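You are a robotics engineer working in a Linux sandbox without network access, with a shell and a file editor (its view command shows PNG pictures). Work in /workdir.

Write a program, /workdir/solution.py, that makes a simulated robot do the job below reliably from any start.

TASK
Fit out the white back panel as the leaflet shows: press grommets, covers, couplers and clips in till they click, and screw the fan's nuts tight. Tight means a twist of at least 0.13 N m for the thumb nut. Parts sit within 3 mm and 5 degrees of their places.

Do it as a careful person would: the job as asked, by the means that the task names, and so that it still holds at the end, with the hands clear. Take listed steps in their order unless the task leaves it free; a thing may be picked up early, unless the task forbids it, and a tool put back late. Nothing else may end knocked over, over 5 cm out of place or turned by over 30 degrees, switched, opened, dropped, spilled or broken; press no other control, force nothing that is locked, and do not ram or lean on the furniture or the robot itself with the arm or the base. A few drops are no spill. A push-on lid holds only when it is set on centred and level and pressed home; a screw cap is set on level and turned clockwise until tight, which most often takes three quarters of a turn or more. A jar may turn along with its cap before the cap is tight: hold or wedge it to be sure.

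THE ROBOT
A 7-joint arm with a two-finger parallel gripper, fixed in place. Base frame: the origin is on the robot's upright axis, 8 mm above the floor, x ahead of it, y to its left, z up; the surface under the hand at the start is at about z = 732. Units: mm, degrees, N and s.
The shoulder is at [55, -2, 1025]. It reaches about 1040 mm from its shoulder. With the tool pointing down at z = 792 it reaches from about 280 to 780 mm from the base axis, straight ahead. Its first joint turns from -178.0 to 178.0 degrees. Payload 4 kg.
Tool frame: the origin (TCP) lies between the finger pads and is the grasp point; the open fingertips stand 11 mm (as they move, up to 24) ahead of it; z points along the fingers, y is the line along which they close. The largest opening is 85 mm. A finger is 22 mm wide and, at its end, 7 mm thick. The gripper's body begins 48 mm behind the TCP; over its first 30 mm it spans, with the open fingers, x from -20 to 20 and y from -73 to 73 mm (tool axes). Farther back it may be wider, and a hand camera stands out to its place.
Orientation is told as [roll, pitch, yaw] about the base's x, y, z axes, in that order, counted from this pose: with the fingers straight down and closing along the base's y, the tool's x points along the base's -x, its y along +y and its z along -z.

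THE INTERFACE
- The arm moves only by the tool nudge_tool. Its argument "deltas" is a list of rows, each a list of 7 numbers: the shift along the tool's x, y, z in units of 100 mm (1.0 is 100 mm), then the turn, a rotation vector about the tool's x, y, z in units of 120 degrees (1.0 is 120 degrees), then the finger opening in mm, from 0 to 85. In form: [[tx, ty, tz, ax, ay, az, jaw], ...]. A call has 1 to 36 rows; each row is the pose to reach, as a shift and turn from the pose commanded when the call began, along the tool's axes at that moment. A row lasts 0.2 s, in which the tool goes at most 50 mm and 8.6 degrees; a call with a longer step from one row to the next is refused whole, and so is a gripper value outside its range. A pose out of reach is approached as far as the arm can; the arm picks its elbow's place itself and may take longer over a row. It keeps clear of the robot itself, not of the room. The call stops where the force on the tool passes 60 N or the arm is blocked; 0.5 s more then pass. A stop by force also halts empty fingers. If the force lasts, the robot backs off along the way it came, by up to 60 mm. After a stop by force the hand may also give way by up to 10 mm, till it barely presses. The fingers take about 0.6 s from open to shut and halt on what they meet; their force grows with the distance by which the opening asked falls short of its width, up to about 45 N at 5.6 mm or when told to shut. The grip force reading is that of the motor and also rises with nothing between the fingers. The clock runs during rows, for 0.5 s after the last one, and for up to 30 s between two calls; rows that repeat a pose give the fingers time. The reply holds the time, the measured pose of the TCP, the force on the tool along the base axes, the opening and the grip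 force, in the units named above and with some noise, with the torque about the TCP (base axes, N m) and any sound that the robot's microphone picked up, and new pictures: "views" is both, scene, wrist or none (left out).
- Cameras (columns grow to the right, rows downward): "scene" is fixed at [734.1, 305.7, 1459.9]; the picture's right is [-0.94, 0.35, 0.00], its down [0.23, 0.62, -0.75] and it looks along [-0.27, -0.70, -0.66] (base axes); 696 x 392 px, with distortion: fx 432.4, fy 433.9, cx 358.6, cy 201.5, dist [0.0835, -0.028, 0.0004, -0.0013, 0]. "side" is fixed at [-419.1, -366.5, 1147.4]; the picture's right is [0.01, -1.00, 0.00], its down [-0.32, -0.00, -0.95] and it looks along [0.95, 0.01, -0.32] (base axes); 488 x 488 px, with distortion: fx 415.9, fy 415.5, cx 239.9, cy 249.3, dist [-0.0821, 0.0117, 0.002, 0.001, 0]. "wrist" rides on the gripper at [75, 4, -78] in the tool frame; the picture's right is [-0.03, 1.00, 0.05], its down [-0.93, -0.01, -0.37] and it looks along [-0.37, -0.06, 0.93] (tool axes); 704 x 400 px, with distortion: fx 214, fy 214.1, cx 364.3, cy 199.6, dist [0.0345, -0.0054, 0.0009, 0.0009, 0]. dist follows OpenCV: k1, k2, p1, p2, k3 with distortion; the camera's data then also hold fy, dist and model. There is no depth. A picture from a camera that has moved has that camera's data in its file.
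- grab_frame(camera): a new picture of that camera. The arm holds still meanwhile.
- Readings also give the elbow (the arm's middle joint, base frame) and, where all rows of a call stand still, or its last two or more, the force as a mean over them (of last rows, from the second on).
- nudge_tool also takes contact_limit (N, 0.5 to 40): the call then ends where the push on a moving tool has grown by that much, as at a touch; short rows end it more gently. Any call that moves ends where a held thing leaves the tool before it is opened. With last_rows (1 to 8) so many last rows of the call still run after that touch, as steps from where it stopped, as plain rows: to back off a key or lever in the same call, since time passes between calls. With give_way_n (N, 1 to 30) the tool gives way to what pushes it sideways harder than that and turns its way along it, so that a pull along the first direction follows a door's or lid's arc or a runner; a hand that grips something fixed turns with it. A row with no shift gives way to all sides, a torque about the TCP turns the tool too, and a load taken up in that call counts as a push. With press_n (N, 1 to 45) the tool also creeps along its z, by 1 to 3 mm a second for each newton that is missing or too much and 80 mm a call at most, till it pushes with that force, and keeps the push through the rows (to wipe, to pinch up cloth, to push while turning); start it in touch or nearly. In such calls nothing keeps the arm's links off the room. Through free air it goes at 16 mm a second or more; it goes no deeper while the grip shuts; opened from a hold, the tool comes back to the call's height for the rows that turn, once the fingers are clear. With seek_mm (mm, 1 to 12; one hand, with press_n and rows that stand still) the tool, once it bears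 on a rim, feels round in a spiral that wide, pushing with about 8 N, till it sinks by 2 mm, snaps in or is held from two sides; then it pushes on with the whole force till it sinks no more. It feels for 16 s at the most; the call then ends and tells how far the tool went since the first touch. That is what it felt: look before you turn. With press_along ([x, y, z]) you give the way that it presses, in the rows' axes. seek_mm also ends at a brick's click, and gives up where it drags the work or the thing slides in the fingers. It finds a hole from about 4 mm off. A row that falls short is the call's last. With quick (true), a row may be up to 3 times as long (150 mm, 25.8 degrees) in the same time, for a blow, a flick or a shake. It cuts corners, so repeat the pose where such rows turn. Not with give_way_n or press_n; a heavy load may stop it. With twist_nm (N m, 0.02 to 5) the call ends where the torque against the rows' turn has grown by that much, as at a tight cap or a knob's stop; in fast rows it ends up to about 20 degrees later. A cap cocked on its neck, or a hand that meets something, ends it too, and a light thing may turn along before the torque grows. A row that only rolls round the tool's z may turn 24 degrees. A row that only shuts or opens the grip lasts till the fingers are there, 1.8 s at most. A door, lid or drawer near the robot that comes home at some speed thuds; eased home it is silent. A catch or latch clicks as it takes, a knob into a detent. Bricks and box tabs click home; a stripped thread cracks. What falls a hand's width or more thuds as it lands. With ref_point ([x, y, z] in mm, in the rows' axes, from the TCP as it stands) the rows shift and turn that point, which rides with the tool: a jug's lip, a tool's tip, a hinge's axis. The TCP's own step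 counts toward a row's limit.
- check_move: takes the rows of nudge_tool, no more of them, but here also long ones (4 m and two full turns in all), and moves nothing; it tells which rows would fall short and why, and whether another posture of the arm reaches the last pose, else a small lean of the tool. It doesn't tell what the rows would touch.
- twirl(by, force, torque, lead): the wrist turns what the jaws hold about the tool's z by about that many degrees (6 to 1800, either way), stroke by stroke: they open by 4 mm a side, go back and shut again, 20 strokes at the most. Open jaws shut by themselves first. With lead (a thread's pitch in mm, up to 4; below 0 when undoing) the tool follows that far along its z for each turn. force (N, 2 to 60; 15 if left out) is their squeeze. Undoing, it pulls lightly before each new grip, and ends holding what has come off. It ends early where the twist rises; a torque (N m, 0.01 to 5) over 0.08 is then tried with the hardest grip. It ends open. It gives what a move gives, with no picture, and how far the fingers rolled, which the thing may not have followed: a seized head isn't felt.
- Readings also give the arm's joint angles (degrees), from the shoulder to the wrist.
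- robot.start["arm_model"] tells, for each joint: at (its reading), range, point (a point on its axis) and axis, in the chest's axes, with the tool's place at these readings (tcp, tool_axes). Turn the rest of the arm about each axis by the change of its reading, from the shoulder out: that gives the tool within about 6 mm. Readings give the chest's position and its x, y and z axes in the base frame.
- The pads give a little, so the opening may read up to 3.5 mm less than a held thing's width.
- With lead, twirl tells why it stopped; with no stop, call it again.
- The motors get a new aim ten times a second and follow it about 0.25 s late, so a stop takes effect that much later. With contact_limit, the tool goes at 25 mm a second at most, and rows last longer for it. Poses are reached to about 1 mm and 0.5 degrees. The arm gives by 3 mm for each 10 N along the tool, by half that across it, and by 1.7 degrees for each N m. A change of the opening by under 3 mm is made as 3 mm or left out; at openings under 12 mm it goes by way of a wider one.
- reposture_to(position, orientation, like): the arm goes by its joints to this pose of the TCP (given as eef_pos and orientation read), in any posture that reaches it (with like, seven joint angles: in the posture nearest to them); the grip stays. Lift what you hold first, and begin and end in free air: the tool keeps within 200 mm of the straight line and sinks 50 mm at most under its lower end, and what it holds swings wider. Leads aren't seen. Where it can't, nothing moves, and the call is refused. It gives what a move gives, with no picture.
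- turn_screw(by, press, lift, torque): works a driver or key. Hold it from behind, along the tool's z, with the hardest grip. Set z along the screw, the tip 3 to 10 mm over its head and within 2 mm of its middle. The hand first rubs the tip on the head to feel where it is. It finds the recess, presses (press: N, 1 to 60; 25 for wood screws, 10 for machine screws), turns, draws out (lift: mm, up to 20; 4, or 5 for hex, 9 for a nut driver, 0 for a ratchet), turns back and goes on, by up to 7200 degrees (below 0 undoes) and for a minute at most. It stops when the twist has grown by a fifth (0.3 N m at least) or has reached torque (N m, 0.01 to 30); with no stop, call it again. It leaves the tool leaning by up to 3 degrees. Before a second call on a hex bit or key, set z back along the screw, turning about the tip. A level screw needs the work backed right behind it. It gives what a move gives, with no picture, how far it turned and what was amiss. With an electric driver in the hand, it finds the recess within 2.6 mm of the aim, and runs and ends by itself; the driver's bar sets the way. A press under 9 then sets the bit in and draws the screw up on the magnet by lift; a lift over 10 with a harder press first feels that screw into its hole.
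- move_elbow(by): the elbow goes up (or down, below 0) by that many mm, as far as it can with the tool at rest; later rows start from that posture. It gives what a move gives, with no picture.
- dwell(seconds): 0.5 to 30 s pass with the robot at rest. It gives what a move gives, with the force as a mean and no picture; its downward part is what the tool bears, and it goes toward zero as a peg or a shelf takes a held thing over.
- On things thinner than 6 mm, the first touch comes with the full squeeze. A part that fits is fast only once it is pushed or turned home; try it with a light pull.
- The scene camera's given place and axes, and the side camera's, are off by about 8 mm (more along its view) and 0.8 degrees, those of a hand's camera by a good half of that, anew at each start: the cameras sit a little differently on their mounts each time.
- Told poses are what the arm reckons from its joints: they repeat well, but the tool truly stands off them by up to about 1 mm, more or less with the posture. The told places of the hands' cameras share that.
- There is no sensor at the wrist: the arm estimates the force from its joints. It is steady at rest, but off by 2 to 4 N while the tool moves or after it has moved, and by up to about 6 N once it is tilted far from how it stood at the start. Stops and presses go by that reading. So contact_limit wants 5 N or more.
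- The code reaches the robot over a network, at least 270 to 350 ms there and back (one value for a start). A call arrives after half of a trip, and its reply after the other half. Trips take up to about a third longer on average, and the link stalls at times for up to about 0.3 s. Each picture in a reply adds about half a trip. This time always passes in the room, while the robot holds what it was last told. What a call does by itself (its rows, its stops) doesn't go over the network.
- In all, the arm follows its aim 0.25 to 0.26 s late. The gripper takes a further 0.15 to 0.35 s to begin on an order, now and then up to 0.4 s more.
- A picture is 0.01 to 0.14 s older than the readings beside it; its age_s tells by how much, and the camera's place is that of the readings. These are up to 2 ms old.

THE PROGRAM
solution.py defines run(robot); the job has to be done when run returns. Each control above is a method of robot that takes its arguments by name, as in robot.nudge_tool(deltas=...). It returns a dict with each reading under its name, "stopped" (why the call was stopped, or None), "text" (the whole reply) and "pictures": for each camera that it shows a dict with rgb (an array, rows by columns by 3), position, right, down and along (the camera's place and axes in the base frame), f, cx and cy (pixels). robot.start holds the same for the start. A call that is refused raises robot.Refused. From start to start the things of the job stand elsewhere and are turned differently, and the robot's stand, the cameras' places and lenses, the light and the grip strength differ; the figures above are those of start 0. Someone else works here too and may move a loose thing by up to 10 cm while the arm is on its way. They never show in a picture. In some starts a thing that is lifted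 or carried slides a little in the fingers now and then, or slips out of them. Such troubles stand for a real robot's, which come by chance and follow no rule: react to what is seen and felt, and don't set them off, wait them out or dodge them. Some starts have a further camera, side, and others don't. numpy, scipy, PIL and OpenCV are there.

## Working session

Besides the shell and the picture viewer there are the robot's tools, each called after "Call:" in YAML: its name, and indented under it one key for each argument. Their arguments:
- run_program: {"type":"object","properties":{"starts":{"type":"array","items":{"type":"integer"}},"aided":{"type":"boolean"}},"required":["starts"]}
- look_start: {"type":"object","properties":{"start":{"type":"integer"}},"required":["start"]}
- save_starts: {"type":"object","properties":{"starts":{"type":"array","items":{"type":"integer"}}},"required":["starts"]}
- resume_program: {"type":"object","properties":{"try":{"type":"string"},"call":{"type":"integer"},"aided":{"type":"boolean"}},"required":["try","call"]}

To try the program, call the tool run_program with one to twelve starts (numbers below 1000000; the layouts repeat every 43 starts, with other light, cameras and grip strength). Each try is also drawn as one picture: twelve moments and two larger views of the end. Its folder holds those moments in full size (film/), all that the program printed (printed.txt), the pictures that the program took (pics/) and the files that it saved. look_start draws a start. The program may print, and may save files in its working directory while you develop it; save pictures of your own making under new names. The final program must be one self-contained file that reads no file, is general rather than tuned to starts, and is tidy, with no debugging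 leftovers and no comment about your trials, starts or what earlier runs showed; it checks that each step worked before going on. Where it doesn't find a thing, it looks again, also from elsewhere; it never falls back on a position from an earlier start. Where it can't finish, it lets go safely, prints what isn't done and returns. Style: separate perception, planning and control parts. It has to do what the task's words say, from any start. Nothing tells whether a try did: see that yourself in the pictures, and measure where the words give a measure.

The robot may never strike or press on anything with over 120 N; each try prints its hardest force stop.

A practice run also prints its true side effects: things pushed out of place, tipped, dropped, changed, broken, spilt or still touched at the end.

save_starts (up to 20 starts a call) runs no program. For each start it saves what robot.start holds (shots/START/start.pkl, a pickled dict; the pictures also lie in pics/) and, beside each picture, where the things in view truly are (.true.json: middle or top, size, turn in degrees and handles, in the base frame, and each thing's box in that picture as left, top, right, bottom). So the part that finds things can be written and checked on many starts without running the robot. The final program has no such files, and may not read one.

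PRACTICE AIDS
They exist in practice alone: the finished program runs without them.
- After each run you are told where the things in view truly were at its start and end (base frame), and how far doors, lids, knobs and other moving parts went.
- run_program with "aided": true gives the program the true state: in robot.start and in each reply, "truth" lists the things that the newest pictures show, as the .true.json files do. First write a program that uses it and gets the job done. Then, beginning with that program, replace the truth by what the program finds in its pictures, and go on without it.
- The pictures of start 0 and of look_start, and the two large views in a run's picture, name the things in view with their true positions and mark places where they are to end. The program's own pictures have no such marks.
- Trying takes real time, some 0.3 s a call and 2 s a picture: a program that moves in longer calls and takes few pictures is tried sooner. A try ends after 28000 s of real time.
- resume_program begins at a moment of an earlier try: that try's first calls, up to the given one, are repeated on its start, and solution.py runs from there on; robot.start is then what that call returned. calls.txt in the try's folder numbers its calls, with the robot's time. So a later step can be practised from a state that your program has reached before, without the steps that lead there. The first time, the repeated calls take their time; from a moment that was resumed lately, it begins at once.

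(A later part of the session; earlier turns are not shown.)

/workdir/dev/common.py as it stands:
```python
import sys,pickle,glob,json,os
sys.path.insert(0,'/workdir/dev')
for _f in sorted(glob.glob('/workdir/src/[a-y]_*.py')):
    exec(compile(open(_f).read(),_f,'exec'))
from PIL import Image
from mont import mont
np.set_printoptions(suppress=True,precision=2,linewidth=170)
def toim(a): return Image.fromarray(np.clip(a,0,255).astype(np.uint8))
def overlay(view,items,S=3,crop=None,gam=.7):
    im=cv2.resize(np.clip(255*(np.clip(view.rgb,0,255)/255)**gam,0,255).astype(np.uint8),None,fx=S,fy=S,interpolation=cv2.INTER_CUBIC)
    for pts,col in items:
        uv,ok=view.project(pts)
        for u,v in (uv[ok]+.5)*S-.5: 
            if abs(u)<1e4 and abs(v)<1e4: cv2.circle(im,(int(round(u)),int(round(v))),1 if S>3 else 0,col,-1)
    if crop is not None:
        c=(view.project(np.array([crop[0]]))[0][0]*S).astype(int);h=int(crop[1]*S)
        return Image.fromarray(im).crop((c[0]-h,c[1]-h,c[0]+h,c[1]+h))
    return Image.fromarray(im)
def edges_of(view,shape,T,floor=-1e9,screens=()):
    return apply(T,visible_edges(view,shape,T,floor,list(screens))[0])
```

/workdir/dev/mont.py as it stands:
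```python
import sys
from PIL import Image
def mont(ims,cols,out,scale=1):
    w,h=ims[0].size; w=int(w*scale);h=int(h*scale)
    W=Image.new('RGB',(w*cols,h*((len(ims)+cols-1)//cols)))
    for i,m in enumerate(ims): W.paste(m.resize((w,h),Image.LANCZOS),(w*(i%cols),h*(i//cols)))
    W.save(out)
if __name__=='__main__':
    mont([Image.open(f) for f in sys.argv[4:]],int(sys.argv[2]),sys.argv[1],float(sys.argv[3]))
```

Call:
run_program:
  starts: [3,6,9,18]

```text
start 3: the program ran to its end; ended at 1277 s after 408 calls; force stops 0; side effects: none; picture: runs/011_start3/film.png
truly, at the start (base frame, mm): cooling fan middle [490.0, -563.0, 759.0], turned -122.0 degrees; fan guard middle [436.0, -622.0, 756.0], turned -138.0 degrees; large grommet middle [790.0, -77.0, 750.0], turned -121.0 degrees; small grommet middle [746.0, -151.0, 750.0], turned -121.0 degrees; large grommet cover middle [716.0, -34.0, 753.0], turned -118.0 degrees; small grommet cover middle [673.0, -107.0, 753.0], turned -121.0 degrees; aerial coupler middle [663.0, 13.0, 754.0], turned -121.0 degrees; network coupler middle [635.0, -35.0, 752.0], turned -121.0 degrees; video coupler middle [606.0, -83.0, 752.0], turned -121.0 degrees; cable clip middle [372.0, -478.0, 755.0], turned -121.0 degrees; cable clip middle [344.0, -525.0, 755.0], turned -121.0 degrees; cable clip middle [316.0, -573.0, 755.0], turned -121.0 degrees; thumb nut middle [431.0, -539.0, 758.0], turned -26.0 degrees; thumb nut middle [369.0, -583.0, 758.0], turned 7.0 degrees; back panel middle [571.0, -328.0, 775.0], turned -121.0 degrees
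truly, at the end (base frame, mm): cooling fan middle [549.0, -415.0, 771.0], turned -121.0 degrees; fan guard middle [549.0, -414.0, 783.0], turned -121.0 degrees; large grommet middle [646.0, -257.0, 762.0], turned -150.0 degrees; small grommet middle [605.0, -326.0, 762.0], turned -136.0 degrees; large grommet cover middle [646.0, -257.0, 773.0], turned -149.0 degrees; small grommet cover middle [605.0, -326.0, 773.0], turned -136.0 degrees; aerial coupler middle [593.0, -208.0, 766.0], turned -136.0 degrees; network coupler middle [567.0, -251.0, 764.0], turned -121.0 degrees; video coupler middle [540.0, -296.0, 764.0], turned -121.0 degrees; cable clip middle [467.0, -412.0, 767.0], turned -121.0 degrees; cable clip middle [513.0, -335.0, 767.0], turned -121.0 degrees; cable clip middle [490.0, -373.0, 767.0], turned -121.0 degrees; thumb nut middle [556.0, -442.0, 794.0], turned -39.0 degrees; thumb nut middle [542.0, -387.0, 794.0], turned 8.0 degrees; leaflet middle [713.0, -520.0, 868.0], turned -120.0 degrees; back panel middle [571.0, -328.0, 775.0], turned -121.0 degrees
All parts are fitted.

start 6: the program ran to its end; ended at 1429 s after 455 calls; force stops 0; side effects: none; picture: runs/011_start6/film.png
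truly, at the start (base frame, mm): cooling fan middle [180.0, -611.0, 765.0], turned -138.0 degrees; fan guard middle [125.0, -665.0, 762.0], turned -151.0 degrees; large grommet middle [666.0, -295.0, 756.0], turned -147.0 degrees; small grommet middle [595.0, -342.0, 756.0], turned -147.0 degrees; large grommet cover middle [620.0, -224.0, 759.0], turned -147.0 degrees; small grommet cover middle [574.0, -439.0, 750.0], turned -76.0 degrees; aerial coupler middle [591.0, -159.0, 760.0], turned -147.0 degrees; network coupler middle [545.0, -189.0, 757.0], turned -147.0 degrees; video coupler middle [499.0, -220.0, 757.0], turned -147.0 degrees; cable clip middle [115.0, -472.0, 760.0], turned -147.0 degrees; cable clip middle [69.0, -502.0, 760.0], turned -147.0 degrees; cable clip middle [23.0, -532.0, 760.0], turned -147.0 degrees; thumb nut middle [141.0, -577.0, 764.0], turned -12.0 degrees; thumb nut middle [93.0, -611.0, 764.0], turned 22.0 degrees; back panel middle [359.0, -425.0, 780.0], turned -147.0 degrees
truly, at the end (base frame, mm): cooling fan middle [302.0, -493.0, 777.0], turned -147.0 degrees; fan guard middle [302.0, -493.0, 789.0], turned -147.0 degrees; large grommet middle [459.0, -394.0, 768.0], turned -163.0 degrees; small grommet middle [392.0, -438.0, 768.0], turned -176.0 degrees; large grommet cover middle [459.0, -394.0, 779.0], turned -162.0 degrees; small grommet cover middle [392.0, -438.0, 779.0], turned -87.0 degrees; aerial coupler middle [433.0, -326.0, 772.0], turned -177.0 degrees; network coupler middle [391.0, -353.0, 769.0], turned -147.0 degrees; video coupler middle [346.0, -383.0, 769.0], turned -147.0 degrees; cable clip middle [230.0, -454.0, 772.0], turned -147.0 degrees; cable clip middle [305.0, -405.0, 772.0],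 turned -146.0 degrees; cable clip middle [267.0, -430.0, 772.0], turned -147.0 degrees; thumb nut middle [308.0, -465.0, 800.0], turned 0.0 degrees; thumb nut middle [297.0, -520.0, 800.0], turned 14.0 degrees; back panel middle [360.0, -425.0, 780.0], turned -147.0 degrees; leaflet middle [482.0, -668.0, 874.0], turned -148.0 degrees
All parts are fitted.

start 9: the program ran to its end; ended at 1359 s after 423 calls; force stops 0; side effects: none; picture: runs/011_start9/film.png
truly, at the start (base frame, mm): cooling fan middle [231.0, -740.0, 754.0], turned -152.0 degrees; fan guard middle [166.0, -801.0, 751.0], turned -142.0 degrees; large grommet middle [673.0, -364.0, 745.0], turned -140.0 degrees; small grommet middle [607.0, -419.0, 745.0], turned -140.0 degrees; large grommet cover middle [618.0, -299.0, 748.0], turned -140.0 degrees; small grommet cover middle [552.0, -354.0, 748.0], turned -140.0 degrees; aerial coupler middle [582.0, -237.0, 749.0], turned -140.0 degrees; network coupler middle [540.0, -273.0, 747.0], turned -140.0 degrees; video coupler middle [497.0, -309.0, 747.0], turned -140.0 degrees; cable clip middle [146.0, -604.0, 750.0], turned -140.0 degrees; cable clip middle [104.0, -639.0, 750.0], turned -140.0 degrees; cable clip middle [62.0, -674.0, 750.0], turned -140.0 degrees; thumb nut middle [170.0, -711.0, 753.0], turned 141.0 degrees; thumb nut middle [128.0, -694.0, 753.0], turned -26.0 degrees; edge pull middle [-166.0, -792.0, 753.0], turned -140.0 degrees
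truly, at the end (base frame, mm): cooling fan middle [334.0, -602.0, 766.0], turned -140.0 degrees; fan guard middle [334.0, -603.0, 778.0], turned -50.0 degrees; large grommet middle [478.0, -486.0, 757.0], turned -154.0 degrees; small grommet middle [416.0, -538.0, 757.0], turned 175.0 degrees; large grommet cover middle [478.0, -486.0, 768.0], turned -155.0 degrees; small grommet cover middle [416.0, -538.0, 768.0], turned -154.0 degrees; aerial coupler middle [444.0, -422.0, 761.0], turned -171.0 degrees; network coupler middle [405.0, -454.0, 759.0], turned -140.0 degrees; video coupler middle [365.0, -488.0, 759.0], turned -140.0 degrees; cable clip middle [257.0, -573.0, 762.0], turned -140.0 degrees; cable clip middle [326.0, -516.0, 762.0], turned -140.0 degrees; cable clip middle [292.0, -544.0, 762.0], turned -140.0 degrees; thumb nut middle [332.0, -631.0, 789.0], turned 148.0 degrees; thumb nut middle [337.0, -575.0, 789.0], turned -9.0 degrees; leaflet middle [467.0, -724.0, 863.0], turned -140.0 degrees; back panel middle [383.0, -529.0, 770.0], turned -140.0 degrees
All parts are fitted.

start 18: the program ran to its end; ended at 1677 s after 539 calls; force stops 0; side effects: none; picture: runs/011_start18/film.png
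truly, at the start (base frame, mm): cooling fan middle [391.0, -690.0, 766.0], turned -129.0 degrees; fan guard middle [322.0, -735.0, 763.0], turned 68.0 degrees; large grommet middle [740.0, -246.0, 758.0], turned -129.0 degrees; small grommet middle [686.0, -312.0, 758.0], turned -129.0 degrees; large grommet cover middle [674.0, -192.0, 761.0], turned -129.0 degrees; small grommet cover middle [620.0, -259.0, 761.0], turned -129.0 degrees; aerial coupler middle [627.0, -139.0, 762.0], turned -129.0 degrees; network coupler middle [592.0, -181.0, 759.0], turned -129.0 degrees; video coupler middle [557.0, -225.0, 759.0], turned -129.0 degrees; cable clip middle [268.0, -581.0, 762.0], turned -129.0 degrees; cable clip middle [233.0, -624.0, 762.0], turned -129.0 degrees; cable clip middle [199.0, -667.0, 762.0], turned -129.0 degrees; thumb nut middle [287.0, -638.0, 765.0], turned 63.0 degrees; thumb nut middle [332.0, -652.0, 765.0], turned -45.0 degrees
truly, at the end (base frame, mm): cooling fan middle [453.0, -544.0, 778.0], turned -129.0 degrees; fan guard middle [453.0, -544.0, 790.0], turned 51.0 degrees; large grommet middle [572.0, -402.0, 770.0], turned -144.0 degrees; small grommet middle [521.0, -464.0, 770.0], turned -144.0 degrees; large grommet cover middle [572.0, -402.0, 781.0], turned -144.0 degrees; small grommet cover middle [521.0, -464.0, 781.0], turned -144.0 degrees; aerial coupler middle [526.0, -346.0, 774.0], turned -159.0 degrees; network coupler middle [494.0, -385.0, 771.0], turned -129.0 degrees; video coupler middle [461.0, -426.0, 771.0], turned -129.0 degrees; cable clip middle [372.0, -530.0, 774.0], turned 51.0 degrees; cable clip middle [428.0, -460.0, 774.0], turned -129.0 degrees; cable clip middle [400.0, -495.0, 774.0],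 turned -129.0 degrees; thumb nut middle [450.0, -516.0, 801.0], turned 62.0 degrees; thumb nut middle [456.0, -572.0, 801.0], turned -46.0 degrees; back panel middle [487.0, -462.0, 782.0], turned -129.0 degrees; leaflet middle [674.0, -678.0, 876.0], turned -136.0 degrees
All parts are fitted.
```

```bash
cd /workdir && cut -c1-230 runs/011_start18/log.txt
```

```text
[12] calib 5 [ 6.04 -5.27  2.97] [ 0.33 -0.1   0.14] [ 486.8  -462.68  770.92] [   0.03    0.01 -129.03] 0.05 [236.4 235.9]
[20] survey (np.float64(194.0), np.float64(-7.0)) ['clip 3']
[24] confirm large grommet [-327.7, 59.8, -12.0, 0.0, 0.0] 0.87
[30]   hunt clip 3 [-270.0, 110.0, -20.0] 3 -1.00 
[36]   hunt clip 3 [-270.0, -20.0, -4.0] 3 -1.00 
[42]   hunt clip 3 [-270.0, -160.0, -20.0] 3 -0.09 
[48]   hunt clip 3 [0.0, 110.0, -20.0] 3 -1.00 
[54]   hunt clip 3 [0.0, -20.0, 8.0] 3 -1.00 
[60]   hunt clip 3 [-0.0, -160.0, -20.0] 3 -1.00 
[67]   hunt clip 3 [270.0, 110.0, -20.0] 3 -1.00 
[73]   hunt clip 3 [270.0, -20.0, -4.0] 3 -1.00 
[79]   hunt clip 3 [270.0, -160.0, -20.0] 3 0.13 [124.9, -271.9, -20.5, -93.4, 44.7]
[79] pick large grommet goal  cost 2.3
[81]   straddle [-327.7, 59.8, -12.0, -165.0, 0.0] yaw/lean 156 7 hover 0.92 [ 0.02 -0.07 -0.35] [-17.6, 65.4, 6.6, 42.2, -5.9, 65.8, -1.8]
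[84]   shut 46.40 48 [-0.21 -0.36  0.28] [ 0.25 -0.35 -0.04]
[87]   inhand 0.76 [ 0.1   0.24 -1.06] [ 0.23 -0.23  0.03] [-34.5, 53.2, 8.0, 66.9, -8.0, 53.3, 4.2]
[87]   panel 1.00 [-0.25  0.45  0.12] [-0.03 -0.05  0.02]
[93]   touch h=7.5 [ 0.77 -0.16] [-0.3  0.6  0.9]
[95]   seek h=1.6 [-0.63 -0.36] [1.05 0.52 1.15]
[99]   rest h=0.7 33.10 lean 0 [ 0.79 -0.17] [0.6 0.4 1.6]
[100]   press 20 h=0.3 [ 1.19 -0.57] [-3.16  3.69 17.49] 33.80 None None
[101]   press 32 h=-0.4 [ 1.09 -0.97] [-7.03  7.18 30.46] 31.50 snap None
[103]   eased h=0.5 [0.77 0.48 1.19]
[108] confirm small grommet [-241.7, 59.7, -11.6, 0.0, 0.0] 0.91
[108] pick small grommet goal  cost 1.1
[110]   straddle [-241.7, 59.7, -11.6, -165.0, 0.0] yaw/lean 156 0 hover 0.91 [0.09 0.15 0.07] [-25.0, 68.8, 6.6, 33.5, -6.2, 78.0, 4.6]
[114]   shut 36.90 38 [ 0.12 -0.09  0.07] [ 0.2  -0.51  1.15]
[117]   inhand 0.77 [-0.07  0.1   0.43] [-0.01 -1.   -0.  ] [-42.0, 59.3, 8.4, 52.5, -7.6, 68.8, 9.9]
[117]   panel 1.00 [-0.53  0.09  0.05] [-0.01 -0.08 -0.05]
[121]   touch h=7.9 [ 0.14 -0.29] [ 0.  -0.6  1. ]
[123]   seek h=2.5 [-1.46  0.71] [0.4  0.53 1.35]
[127]   rest h=0.5 22.80 lean 0 [ 0.56 -0.08] [0.4 0.  0.8]
[128]   press 20 h=-0.4 [ 0.96 -0.28] [-3.6   3.03 16.86] 22.80 snap None
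[129]   eased h=-0.4 [ 0.39 -0.68  3.71]
[134] confirm large cover [-327.7, -25.1, -11.7, 0.0, 0.0] 0.82
[134] pick large cover goal  cost 1.1
[136]   straddle [-327.7, -25.1, -11.7, -165.0, 0.0] yaw/lean 156 0 hover 0.84 [-0.34  0.05 -0.31] [-14.6, 58.3, 7.2, 57.3, -6.9, 64.7, -2.8]
[140]   shut 43.70 44 [ 0.08 -0.02 -0.26] [0.64 0.39 0.86]
[143]   inhand 0.82 [ 0.05  0.27 -0.34] [ 0.19  0.81 -0.  ] [-34.4, 58.9, 9.7, 53.0, -8.7, 68.8, 3.9]
[143]   panel 0.99 [-0.68  0.27  0.19] [-0.04 -0.09 -0.02]
[146]   touch h=0.9 [ 0.15 -0.02] [-0.4  1.7  3.1]
[150]   rest h=0.7 14.10 lean 0 [0.12 0.38] [-0.5 -0.3  1.3]
[151]   press 20 h=-0.7 [ 0.62 -0.22] [-5.2   3.78 17.15] 14.10 snap None
[152]   eased h=-0.5 [-0.25  0.71  3.54]
[157] confirm small cover [-241.7, -25.0, -11.6, 0.0, 0.0] 0.77
[157] pick small cover goal  cost 1.1
[159]   straddle [-241.7, -25.0, -11.6, -165.0, 0.0] yaw/lean 156 0 hover 0.93 [0.24 0.26 0.01] [-21.5, 54.6, 7.6, 65.1, -7.0, 60.8, 5.4]
[162]   shut 33.40 34 [-0.53 -0.61 -0.23] [-0.5   0.81  0.72]
[165]   inhand 0.96 [0.06 0.18 0.7 ] [0.31 0.72 0.  ] [-41.5, 59.4, 10.2, 51.7, -9.4, 69.7, 11.1]
[165]   panel 1.00 [-0.45  0.06 -0.22] [-0.02 -0.07 -0.14]
[171]   touch h=1.3 [ 0.41 -0.55] [-0.7  1.   4.1]
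[176]   rest h=1.1 14.10 lean 0 [0.19 0.29] [0.5 0.4 1.1]
[177]   press 20 h=-0.4 [ 0.79 -0.11] [-3.64  4.75 16.92] 14.40 snap None
[178]   eased h=-0.2 [0.68 0.58 3.48]
[183] confirm aerial coupler [-339.7, -95.0, -12.8, 0.0, 0.0] 0.70
[183] pick aerial coupler goal  cost 1.1
[185]   straddle [-339.7, -95.0, -12.8, -150.0, 0.0] yaw/lean 171 0 hover 0.74 [ 0.34  0.05 -0.03] [-11.3, 50.0, 5.1, 73.9, -4.6, 56.3, 8.0]
[188]   shut 21.70 22 [ 0.05 -0.47  0.18] [0.46 0.02 1.15]
[191]   inhand 0.65 [-0.19  0.16 -1.11] [ 0.22 -2.52 -0.  ] [-30.9, 49.3, 11.3, 75.0, -10.4, 56.7, 5.2]
[191]   panel 1.00 [-0.35 -0.12  0.06] [-0.07 -0.05 -0.09]
[197]   touch h=1.5 [0.12 0.08] [0.3 0.5 5.1]
[202]   rest h=0.5 0.00 lean 0 [0.12 0.01] [ 0.1 -0.1  2.1]
[203]   press 20 h=-1.2 [ 0.62 -0.19] [-5.02  3.93 17.83] 0.00 snap None
[204]   eased h=0.2 [-0.41  0.67  3.39]
[209] confirm network coupler [-284.9, -94.9, -12.0, 0.1, 0.0] 0.84
[209] pick network coupler goal  cost 1.1
[211]   straddle [-284.9, -94.9, -12.0, -179.9, 0.0] yaw/lean 141 0 hover 0.99 [-0.15  0.3  -0.03] [-11.4, 48.2, 13.6, 80.1, -12.6, 53.1, -10.6]
[214]   shut 20.90 21 [-0.25 -0.47  0.73] [-0.11  0.64  0.75]
[217]   inhand 0.89 [ 0.12  0.   -0.37] [-0.1   1.27 -0.05] [-35.1, 49.6, 12.7, 74.2, -11.4, 57.7, 10.4]
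[217]   panel 1.00 [-0.4  -0.08  0.19] [-0.07 -0.06 -0.08]
[221]   touch h=1.3 [0.37 0.05] [ 1.3 -0.8  0.8]
[225]   rest h=0.3 0.00 lean 0 [ 0.17 -0.23] [ 0.3 -0.1  2.1]
[226]   press 20 h=-1.1 [ 0.57 -0.53] [-4.04  3.32 17.85] 0.00 snap None
[227]   eased h=0.0 [ 0.31 -0.45  3.45]
[232] confirm video coupler [-228.6, -95.0, -11.9, 0.0, 0.0] 0.83
[232] pick video coupler goal  cost 1.1
[234]   straddle [-228.6, -95.0, -11.9, -180.0, 0.0] yaw/lean 141 0 hover 0.89 [ 0.05  0.43 -0.11] [-16.5, 46.7, 14.3, 83.8, -13.6, 51.4, -3.8]
[237]   shut 30.80 31 [0.38 0.02 0.51] [0.86 0.2  1.07]
[240]   inhand 0.88 [ 0.43  0.26 -0.23] [ 0.05  4.49 -0.45] [-40.0, 50.0, 13.4, 73.7, -12.3, 57.7, 16.6]
[242]   inhand 0.86 [-0.18 -0.01 -0.27] [ 0.59 -1.67  0.01] [-39.6, 53.2, 14.4, 66.8, -11.4, 65.7, 14.3]
[242]   panel 1.00 [-0.41  0.25 -0.19] [ 0.03 -0.1  -0.12]
[248]   touch h=2.7 [0.18 0.01] [1.  0.8 2.3]
[252]   rest h=0.7 0.00 lean 0 [ 0.61 -0.66] [ 1.5 -0.4  1.5]
[253]   press 20 h=-0.5 [ 1.51 -1.36] [-0.38  2.17 16.99] 0.00 snap None
[254]   eased h=-0.4 [ 1.74 -0.83  3.73]
[259] confirm clip 1 [285.3, -95.4, -11.7, 0.6, 0.0] 0.67
[259] pick clip 1 goal  cost 0.8
[261]   straddle [285.3, -95.4, -11.7, -179.4, 0.0] yaw/lean 142 0 hover 0.83 [-0.02  0.05 -0.09] [-70.0, 58.6, 11.5, 54.9, -10.6, 67.5, 41.7]
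[265]   shut 14.10 14 [-0.03 -0.03  0.51] [0.81 0.45 1.32]
[268]   inhand 0.75 [0.16 0.13 0.42] [ 0.19  1.13 -0.13] [-45.5, 50.4, 11.9, 72.5, -10.9, 58.2, 20.0]
[268]   panel 1.00 [-0.3   0.3   0.11] [ 0.03 -0.11 -0.06]
[274]   touch h=0.8 [0.2  0.23] [0.  0.  4.6]
[279]   rest h=0.3 0.00 lean 0 [ 0.68 -0.28] [ 0.4 -0.7  1. ]
[280]   press 20 h=0.0 [ 0.98 -0.58] [-3.31  4.05 17.82] 0.00 None None
[281]   press 32 h=-0.8 [ 0.48 -0.08] [-7.06  8.37 30.75] 0.00 snap None
[283]   eased h=-0.4 [ 0.03 -0.14  0.85]
[288] confirm clip 2 [339.9, -95.5, -11.7, 1.1, 0.0] 0.65
[288] pick clip 2 goal  cost 0.8
[290]   straddle [339.9, -95.5, -11.7, -178.9, 0.0] yaw/lean 142 0 hover 0.83 [-0.34 -0.07 -0.04] [-76.2, 64.2, 7.2, 41.7, -7.0, 74.5, 43.3]
[293]   shut 14.10 14 [ 0.52 -0.24 -0.15] [ 0.59 -0.74  0.92]
[296]   inhand 0.76 [0.23 0.83 0.76] [ 0.46  1.62 -0.48] [-51.9, 51.6, 7.9, 69.4, -7.4, 59.5, 21.6]
[296]   panel 1.00 [-0.47  0.42 -0.  ] [ 0.04 -0.08 -0.04]
[301]   touch h=0.9 [ 0.16 -0.78] [1.3 0.3 1.7]
[305]   rest h=0.5 0.00 lean 0 [-0.39  0.13] [0.2 0.7 2. ]
[306]   press 20 h=-1.0 [-0.19  0.03] [-2.85  4.6  17.87] 0.00 snap None
[307]   eased h=0.3 [0.27 0.59 3.32]
[314]   hunt clip 3 [-270.0, 110.0, -20.0] 3 -1.00 
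[320]   hunt clip 3 [-270.0, -20.0, -4.0] 3 -1.00 
[326]   hunt clip 3 [-270.0, -160.0, -20.0] 3 0.00 [-360.9, -266.4, -5.4, -91.0, 149.1]
[332]   hunt clip 3 [0.0, 110.0, -20.0] 3 -1.00 
[338]   hunt clip 3 [0.0, -20.0, 8.0] 3 0.21 [179.9, -88.4, -12.0, -44.2, 95.2]
[344]   hunt clip 3 [178.0, -90.8, -12.3] 3 0.60 [179.0, -88.2, -17.1, 139.9, 88.6]
[344] pick clip 3 stage tilt 89 rough cost 4.8
[346]   straddle [179.0, -88.2, -17.1, -40.1, 88.6] yaw/lean 50 -0 hover 0.62 [ 0.3   0.3  -0.17] [-51.2, 54.5, 30.0, 71.9, -27.7, 60.7, -45.8]
[350]   shut 14.40 26.76 [0.15 0.95 1.23] [0.71 1.13 1.85]
[353]   set down [-0.4, -160.1, -17.1, 44.8, 88.8] 14.10 [ 0.1 -0.5  2.3]
[361]   hunt clip 3 [-0.4, -160.1, -20.0] 3 0.70 [4.1, -153.0, -16.8, 174.6, 89.2]
[361] pick clip 3 stage tilt 78  cost 0.9
[364]   straddle [4.1, -153.0, -16.8, 174.6, 89.2] yaw/lean 136 -1 hover 0.75 [-0.13 -0.01 -0.52] [-53.7, 40.0, -3.5, 98.6, 1.9, 42.6, 5.1]
[367]   shut 14.10 14 [-0.49  0.04  0.86] [ 0.94 -0.26  0.85]
[370]   set down [-0.5, -160.1, -17.5, -115.8, 77.9] 14.10 [ 0.9 -0.1  1.6]
[378]   hunt clip 3 [-0.5, -160.1, -20.0] 3 0.69 [1.7, -161.6, -16.6, 65.4, 89.9]
[378] pick clip 3 stage tilt 0  cost 2.2
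[380]   straddle [1.7, -161.6, -16.6, 65.4, 89.9] yaw/lean 26 -43 hover 0.75 [ 0.3  -0.24 -0.35] [-74.5, 48.9, 7.2, 101.5, -56.0, 60.9, -31.2]
[383]   shut 14.10 14 [ 0.62  0.11 -0.16] [ 2.31  1.04 -0.75]
[386]   set down [-0.3, -160.0, -19.1, 64.0, 0.3] 14.10 [-1.7 -0.3  2.1]
[396]   hunt clip 3 [-0.3, -160.0, -20.0] 3 0.72 [-0.1, -160.3, -17.7, 64.6, 0.0]
[396] pick clip 3 goal  cost 0.8
[398]   straddle [-0.1, -160.3, -17.7, -115.4, 0.0] yaw/lean 206 0 hover 0.74 [ 0.54 -0.46 -0.18] [-62.5, 40.6, -18.8, 99.6, 18.1, 42.5, 59.8]
[402]   shut 14.10 14 [-0.17  0.32  0.88] [ 0.22 -0.13  1.55]
[405]   inhand 0.77 [ 0.16  0.19 -0.35] [0.03 1.2  0.08] [-60.2, 53.3, -1.5, 65.1, 1.7, 61.5, 19.7]
[405]   panel 1.00 [-0.41  0.23 -0.04] [0.04 0.01 0.07]
[411]   touch h=1.4 [ 0.14 -0.47] [ 0.3 -0.6  3.9]
[415]   rest h=0.5 0.00 lean 0 [ 0.16 -0.33] [ 0.5 -0.2  2.3]
[416]   press 20 h=0.2 [ 0.16 -0.53] [-2.4   4.26 17.67] 0.00 None None
[417]   press 32 h=-0.9 [ 0.26 -0.43] [-5.16  9.56 30.58] 0.00 snap None
[419]   eased h=2.3 [ 0.5  -0.14  1.52]
[424] confirm fan [236.9, 68.9, -11.7, 0.4, 0.0] 0.78
[424] pick fan goal  cost 2.8
[426]   straddle [236.9, 68.9, -11.7, -179.6, 0.0] yaw/lean 141 13 hover 0.83 [-0.06 -0.08 -0.49] [-67.9, 69.4, -3.4, 32.7, -3.1, 66.8, 29.3]
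[429]   shut 50.20 50 [0.11 0.13 0.52] [0.65 0.74 0.44]
[432]   inhand 0.85 [ 0.04  0.34 -0.  ] [-0.07  0.31  0.31] [-57.6, 50.5, -2.5, 68.3, -2.8, 48.9, 19.1]
[432]   panel 1.00 [-0.24  0.04  0.3 ] [ 0.02 -0.04  0.02]
[438]   touch h=-0.4 [ 0.4  -0.69] [-0.3  0.6  0.8]
[442]   rest h=-1.1 14.40 lean 0 [0.18 0.01] [0.2 1.4 4.8]
[447] confirm guard [315.1, 43.6, -11.9, 17.5, 0.0] 0.88
[447] pick guard goal  cost 7.2
[449]   straddle [315.1, 43.6, -11.9, 107.5, 0.0] yaw/lean 68 19 hover 0.98 [ 0.24  0.21 -0.25] [-57.9, 71.3, 27.8, 33.1, -13.4, 64.5, -42.9]
[452]   shut 50.20 50 [-0.9  -0.32  0.51] [-0.82 -0.61  1.61]
[455]   inhand 0.86 [-0.31  0.08  1.05] [-0.64  0.34 -0.56] [-32.2, 61.4, 35.1, 52.8, -12.5, 67.8, -74.6]
[455]   panel 1.00 [ 0.22  0.23 -0.28] [ 0.01 -0.    0.1 ]
[461]   touch h=-0.8 [-0.63 -0.31] [-0.5  0.1  2.3]
[465]   rest h=-0.5 14.10 lean 0 [ 0.19 -0.78] [ 0.3 -0.1  1.5]
[470] confirm nut 1 [262.4, -45.2, -11.7, 0.0, 0.0] 0.85
[470] pick nut 1 goal  cost 0.8
[472]   straddle [262.4, -45.2, -11.7, 150.0, 0.0] yaw/lean 111 0 hover 0.92 [ 0.07 -0.14 -0.05] [-68.3, 63.4, 6.9, 44.2, -6.5, 72.5, 4.2]
[476]   shut 17.90 18 [ 0.11 -0.07 -0.01] [0.45 0.01 0.5 ]
[479]   inhand 0.92 [-0.   -0.13  0.45] [ 0.58 -0.07 -0.  ] [-51.1, 56.7, 4.8, 52.7, -4.0, 71.0, 1.0]
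[479]   panel 1.00 [ 0.06 -0.48  0.13] [ 0.01 -0.07  0.05]
[483]   touch h=3.9 [-0.22 -0.14] [ 0.5 -0.1  0.7]
[487]   straddle [65.1, 5.5, 28.0, 165.1, 0.0] yaw/lean 126 0 hover 0.81 [-0.68 -0.28 -0.12] [-50.9, 56.2, 5.0, 52.6, -4.0, 71.4, 0.9]
[494]   twirl h=1.9 [-0.01  0.26] {'stopped': None, 'fingers rolled': 900.0, 'heard': None, 'torque': [0.08, 0.05, 0.09], 'joint angles': [-37.7, 61.7, 42.1, 54.6, -38.0, 75.5, -161.7]}
[495]   twirl h=-0.3 [ 0.59 -0.24] {'stopped': None, 'fingers rolled': 900.0, 'heard': None, 'torque': [-0.01, 0.27, 0.08], 'joint angles': [-37.6, 61.3, 42.0, 55.9, -38.7, 74.1, -161.2]}
[496]   twirl h=-0.4 [0.29 0.96] {'stopped': 'the twist at the wrist rose to the torque asked for', 'fingers rolled': 333.0, 'heard': None, 'torque': [0.0, 0.37, -0.06], 'joint angles': [-40.4, 59.1, 33.0, 57.0, -30.9, 70.5, -116.
[500]   rest h=-1.1 0.00 lean 0 [ 0.12 -0.33] [ 0.8 -0.2  4.8]
[505] confirm nut 2 [244.8, -1.5, -11.7, 0.0, 0.0] 0.77
[505] pick nut 2 goal  cost 0.8
[507]   straddle [244.8, -1.5, -11.7, 150.0, 0.0] yaw/lean 111 7 hover 0.93 [-0.17  0.34 -0.04] [-70.6, 62.0, -9.0, 48.5, 9.0, 62.8, -5.7]
[511]   shut 16.70 18 [0.08 0.02 0.61] [0.98 0.06 0.  ]
[514]   inhand 0.95 [0.01 0.11 0.14] [0.36 0.2  0.04] [-59.9, 58.5, -12.3, 50.7, 11.9, 64.5, -4.6]
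[514]   panel 1.00 [ 0.14 -0.15  0.35] [-0.   -0.03 -0.08]
[520]   touch h=8.7 [-0.13 -0.05] [0.8 0.  0.4]
[522]   seek h=3.9 [-1.03  1.25] [ 0.26 -0.19  0.69]
[526]   straddle [104.9, 45.2, 28.3, 164.9, 0.0] yaw/lean 126 0 hover 0.94 [-0.59  0.64  0.  ] [-57.9, 66.5, -10.9, 30.6, 10.1, 83.5, -1.9]
[531]   twirl h=2.4 [ 0.35 -1.02] {'stopped': None, 'fingers rolled': 880.0, 'heard': None, 'torque': [0.04, 0.1, 0.02], 'joint angles': [-49.3, 67.2, 25.5, 34.2, -24.1, 81.5, -150.4]}
[532]   twirl h=0.1 [ 1.15 -0.82] {'stopped': None, 'fingers rolled': 910.0, 'heard': None, 'torque': [0.05, 0.14, -0.03], 'joint angles': [-47.3, 67.4, 31.2, 35.7, -28.7, 81.0, -159.6]}
[533]   twirl h=-0.3 [ 0.95 -1.32] {'stopped': 'the twist at the wrist rose to the torque asked for', 'fingers rolled': 373.0, 'heard': None, 'torque': [-0.09, 0.31, -0.04], 'joint angles': [-53.5, 66.2, 7.6, 34.9, -7.1, 78.6, -10
[536]   rest h=-1.2 0.00 lean 7 [ 0.49 -0.33] [0.6 0.7 1.5]
```

View /workdir/runs/011_start18/film.png

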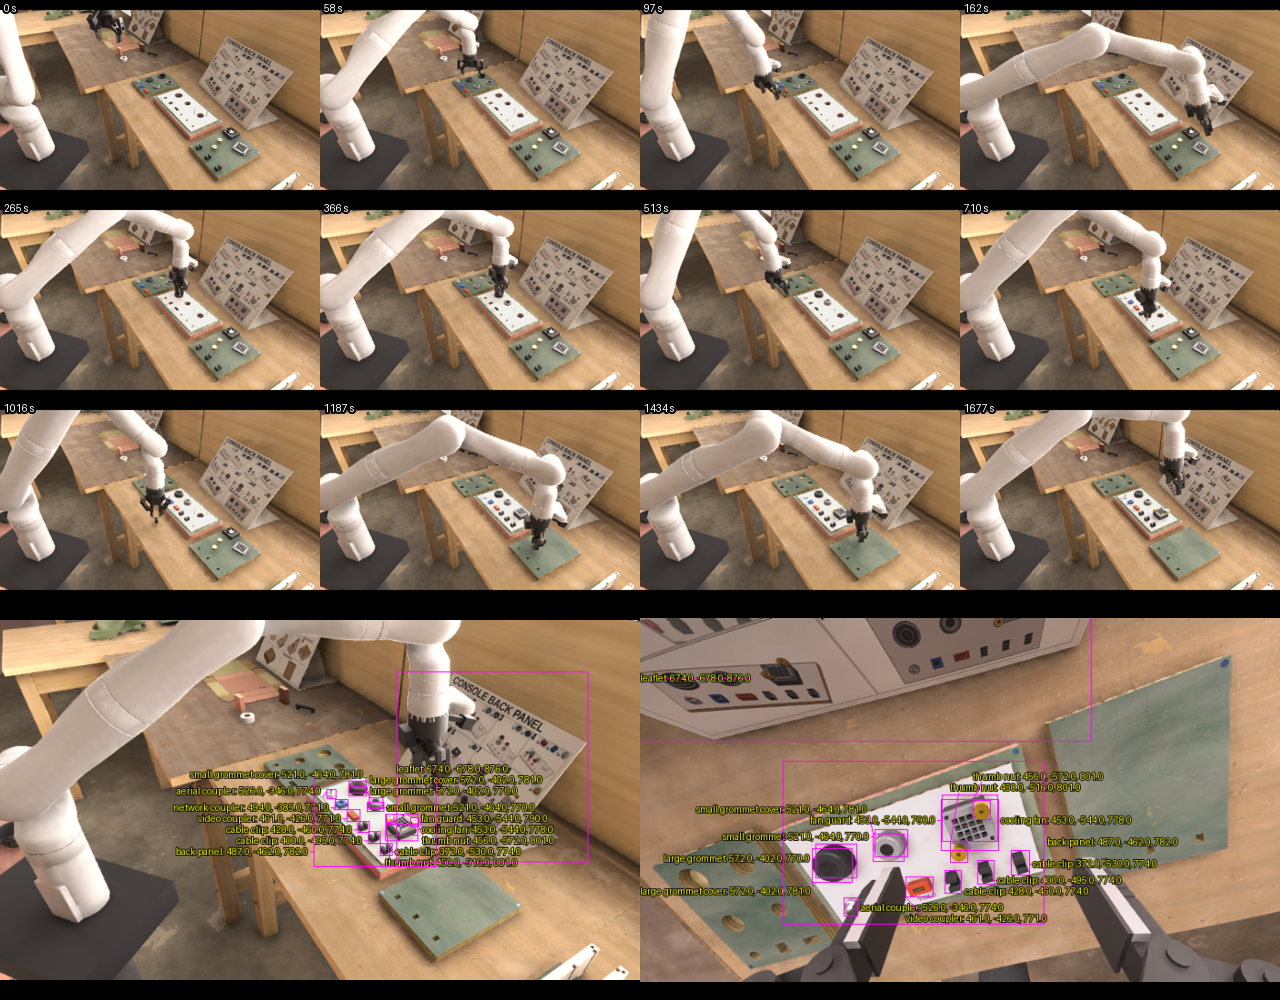

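```bash
cd /workdir && cat > dev/rec.py <<'EOF'
from common import *
def load(run):
    return pickle.load(open('/workdir/runs/%s/rec.pkl'%run,'rb'))
def pics(run,nums,cols=2,out='/workdir/dev/a.png',gam=.7):
    start,calls=load(run)[:2]; ims=[]
    for n in nums:
        p=calls[n-1][2]['pictures']; p=list(p.values())[0]
        im=toim(255*(p['rgb'][...,:3]/255.)**gam); ims.append(im)
    w,h=ims[0].size; rows=-(-len(ims)//cols); M=Image.new('RGB',(w*cols,h*rows))
    for i,im in enumerate(ims): M.paste(im,(i%cols*w,i//cols*h))
    M.save(out)
if __name__=='__main__':
    if len(sys.argv)==2: print([i+1 for i,c in enumerate(load(sys.argv[1])[1]) if c[0]=='grab_frame'])
    else: pics(sys.argv[1],[int(x) for x in sys.argv[2:]])
EOF
python3 dev/rec.py 011_start18; python3 dev/rec.py 011_start18 10 14 16 75 77 79; head -30 runs/011_start18/calls.txt | cut -c1-150; for s in 3 6 9; do echo == $s; grep -E "calib|survey|hunt|SETBACK|REVIEW|LEFT|HEARD|REFUSED|stage" runs/011_start$s/log.txt | cut -c1-170; done
```

```text
[2, 4, 6, 8, 10, 12, 14, 16, 18, 20, 22, 24, 26, 28, 30, 32, 34, 36, 38, 40, 42, 44, 46, 48, 50, 52, 54, 56, 58, 60, 63, 65, 67, 69, 71, 73, 75, 77, 79, 81, 87, 106, 108, 110, 117, 132, 134, 136, 143, 155, 157, 159, 165, 181, 183, 185, 191, 207, 209, 211, 217, 230, 232, 234, 240, 242, 257, 259, 261, 268, 286, 288, 290, 296, 310, 312, 314, 316, 318, 320, 322, 324, 326, 328, 330, 332, 334, 336, 338, 340, 342, 344, 346, 357, 359, 361, 364, 374, 376, 378, 380, 391, 394, 396, 398, 405, 422, 424, 426, 432, 445, 447, 449, 455, 468, 470, 472, 479, 487, 503, 505, 507, 514, 526]
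1 5.8 s nudge_tool
2 6.2 s grab_frame
3 8.9 s nudge_tool
4 9.3 s grab_frame
5 13.4 s nudge_tool
6 13.8 s grab_frame
7 16.7 s nudge_tool
8 17.0 s grab_frame
9 19.1 s nudge_tool
10 19.5 s grab_frame
11 23.4 s nudge_tool
12 23.8 s grab_frame
13 29.5 s nudge_tool
14 29.8 s grab_frame
15 32.5 s nudge_tool
16 32.9 s grab_frame
17 44.9 s nudge_tool
18 45.3 s grab_frame
19 48.2 s nudge_tool
20 48.5 s grab_frame
21 58.3 s nudge_tool
22 58.6 s grab_frame
23 62.0 s nudge_tool
24 62.3 s grab_frame
25 65.4 s nudge_tool
26 65.8 s grab_frame
27 68.7 s nudge_tool
28 69.1 s grab_frame
29 72.3 s nudge_tool
30 72.6 s grab_frame
== 3
[12] calib 5 [ 1.29  0.98 -5.03] [ 0.15 -0.15 -0.14] [ 571.63 -328.08  763.78] [   0.04   -0.07 -120.59] 0.08 [211.6 211.3]
[21] survey (np.float64(124.0), np.float64(1.0)) []
== 6
[12] calib 5 [-4.63  2.94 -2.52] [ 0.1   0.25 -0.25] [ 359.59 -425.32  769.09] [   0.04   -0.12 -146.7 ] 0.07 [244.9 245.3]
[20] survey (np.float64(178.0), np.float64(-1.0)) ['small cover']
[30]   hunt small cover [-270.0, 110.0, -20.0] 3 0.70 [-171.3, 129.4, -20.8, 95.2, 0.0]
[36]   hunt small cover [-171.3, 129.5, -19.3] 3 0.71 [-171.3, 129.3, -20.6, -110.4, 0.0]
[198]   hunt video coupler [-228.6, -95.3, -4.0] 3 0.84 [-241.2, -55.1, -3.6, 125.2, 90.7]
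[198] pick video coupler stage tilt 0  cost 2.0
[216]   hunt video coupler [0.0, -160.1, -20.0] 3 0.78 [-0.2, -159.7, -16.9, -101.9, 0.0]
== 9
[12] calib 5 [0.44 1.12 6.  ] [-0.35  0.07  0.55] [ 382.91 -528.53  758.74] [  -0.04   -0.04 -139.91] 0.05 [178.  177.7]
[21] survey (np.float64(108.0), np.float64(0.0)) []
[46] LEFT stopped in row 4: the held thing left the tool; th
[76] LEFT stopped in row 6: the held thing left the tool; th
[317] pick guard stage tilt 0 rough cost 15.0
[336]   hunt guard [0.6, -159.5, -20.0] 3 0.97 [4.9, -162.2, -28.0, 53.1, 0.0]
```

View /workdir/dev/a.png

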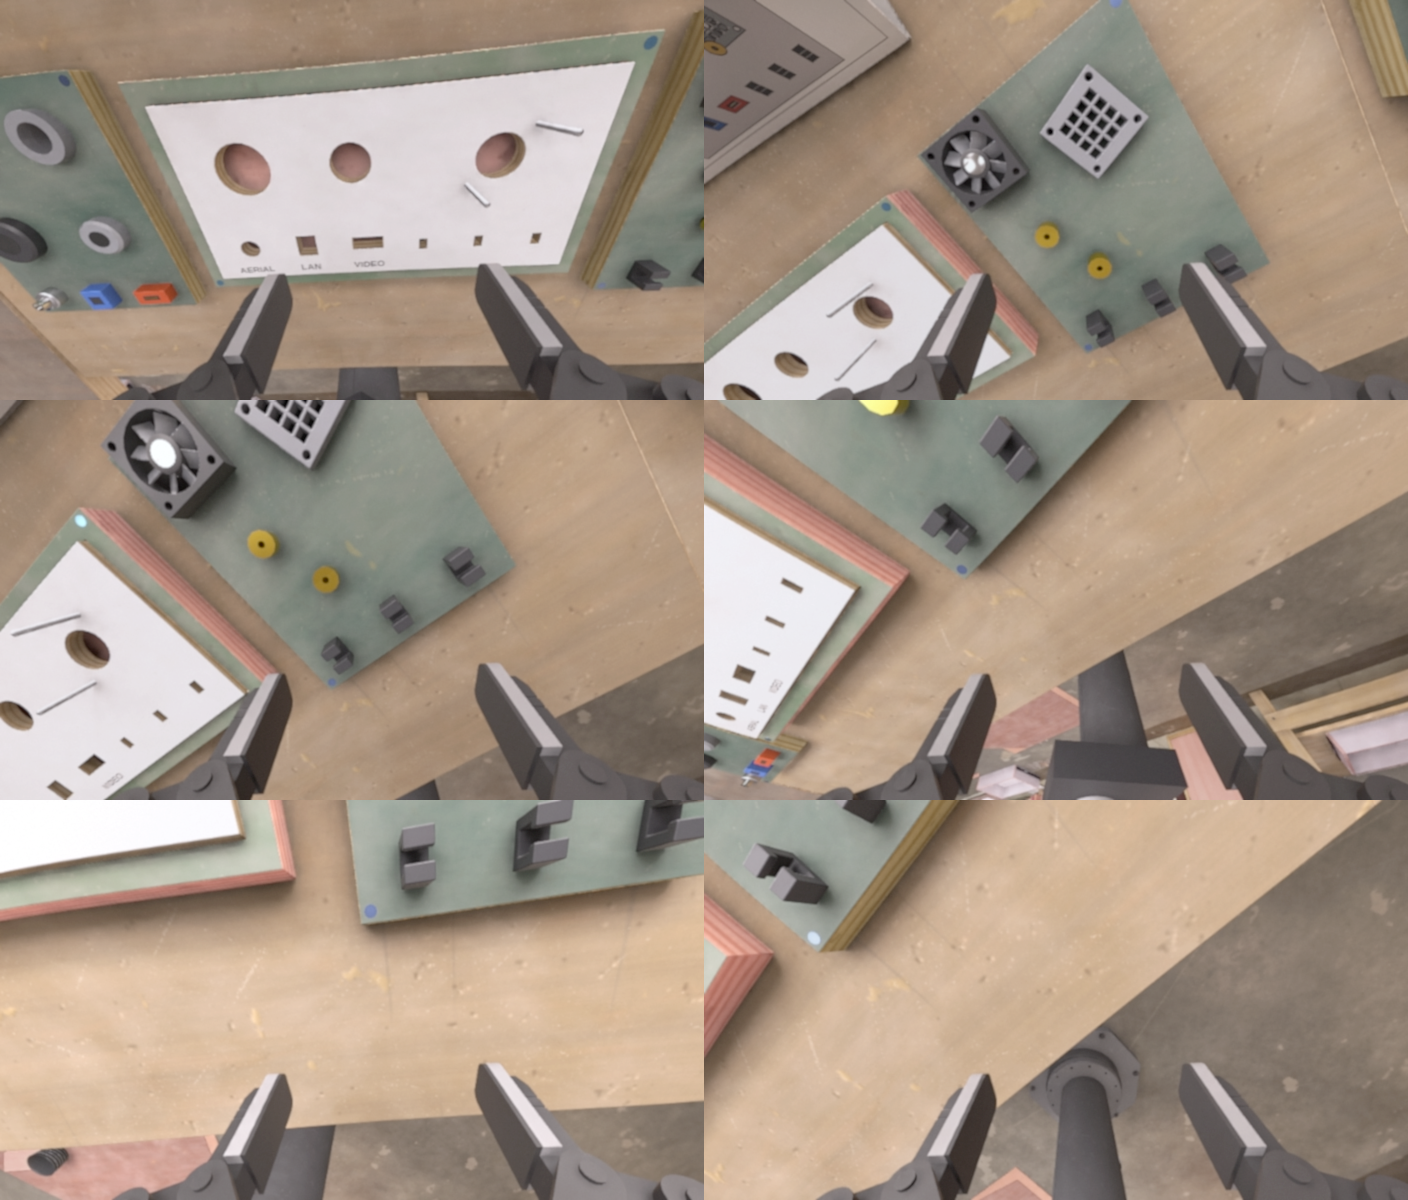

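```bash
cd /workdir && python3 dev/rec.py 011_start18 257 261 268 286 290 296; cp dev/a.png dev/b.png; sed -n '/confirm aerial/,/stage tilt 0/p' runs/011_start6/log.txt | cut -c1-200; python3 dev/rec.py 011_start6
```

```text
[142] confirm aerial coupler [-340.0, -95.0, -12.8, 0.0, 0.0] 0.79
[142] pick aerial coupler goal  cost 1.1
[144]   straddle [-340.0, -95.0, -12.8, -135.0, 0.0] yaw/lean 168 0 hover 0.87 [-0.21  0.03 -0.  ] [-15.6, 46.9, 2.2, 81.4, -2.1, 51.7, 6.6]
[147]   shut 22.00 22 [-0.13  0.06  0.11] [-1.93 -0.86  0.78]
[150]   inhand 0.75 [-0.16  0.3  -0.56] [-0.32 -2.56  0.  ] [-35.8, 40.3, 8.8, 95.1, -8.1, 45.2, 6.7]
[150]   panel 1.00 [-0.62  0.34  0.04] [-0.02  0.04  0.03]
[153]   touch h=0.8 [ 0.04 -0.44] [-0.6 -0.6 -0.3]
[157]   rest h=0.7 0.00 lean 0 [ 0.66 -0.72] [-0.2 -1.   0.6]
[158]   press 20 h=0.3 [ 0.86 -0.82] [-3.5   1.15 17.91] 0.00 None None
[159]   press 32 h=-0.8 [ 0.26 -0.12] [-7.05  4.97 30.84] 0.00 snap None
[161]   eased h=-0.6 [-1.11 -1.35  1.01]
[166] confirm network coupler [-285.7, -94.8, -11.8, -0.7, 0.0] 0.76
[166] pick network coupler goal  cost 1.1
[168]   straddle [-285.7, -94.8, -11.8, 179.3, 0.0] yaw/lean 123 0 hover 0.90 [ 0.22 -0.25 -0.06] [-9.8, 44.7, 19.0, 89.6, -17.3, 48.7, -22.1]
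[174]   shut 20.80 21 [ 0.04  0.16 -0.44] [-1.69 -0.92  0.36]
[177]   inhand 0.97 [ 0.03  0.03 -0.62] [-0.46  0.39 -0.09] [-35.7, 40.1, 17.7, 96.9, -15.5, 45.7, 3.5]
[177]   panel 1.00 [-0.44 -0.14  0.06] [-0.07  0.01 -0.1 ]
[180]   touch h=2.0 [-0.02 -0.01] [-0.3 -0.7  0.9]
[184]   rest h=0.8 0.00 lean 0 [0.18 0.06] [-1.2 -0.2  0.9]
[185]   press 20 h=-0.6 [ 0.58 -0.44] [-3.58  1.56 17.92] 0.00 snap None
[186]   eased h=-0.3 [-0.54 -0.75  2.63]
[191] confirm video coupler [-227.8, -95.7, -12.9, 0.5, 0.0] 0.25
[198]   hunt video coupler [-228.6, -95.3, -4.0] 3 0.84 [-241.2, -55.1, -3.6, 125.2, 90.7]
[198] pick video coupler stage tilt 0  cost 2.0
[2, 4, 6, 8, 10, 12, 14, 16, 18, 20, 22, 24, 26, 28, 30, 32, 34, 36, 38, 44, 63, 65, 67, 73, 85, 87, 89, 95, 112, 114, 116, 123, 140, 142, 144, 150, 164, 166, 168, 177, 189, 191, 194, 196, 198, 200, 212, 214, 216, 218, 224, 242, 244, 247, 256, 274, 277, 279, 286, 301, 303, 305, 314, 331, 333, 335, 341, 354, 356, 358, 365, 377, 379, 382, 388, 398, 413, 416, 418, 427, 437]
```

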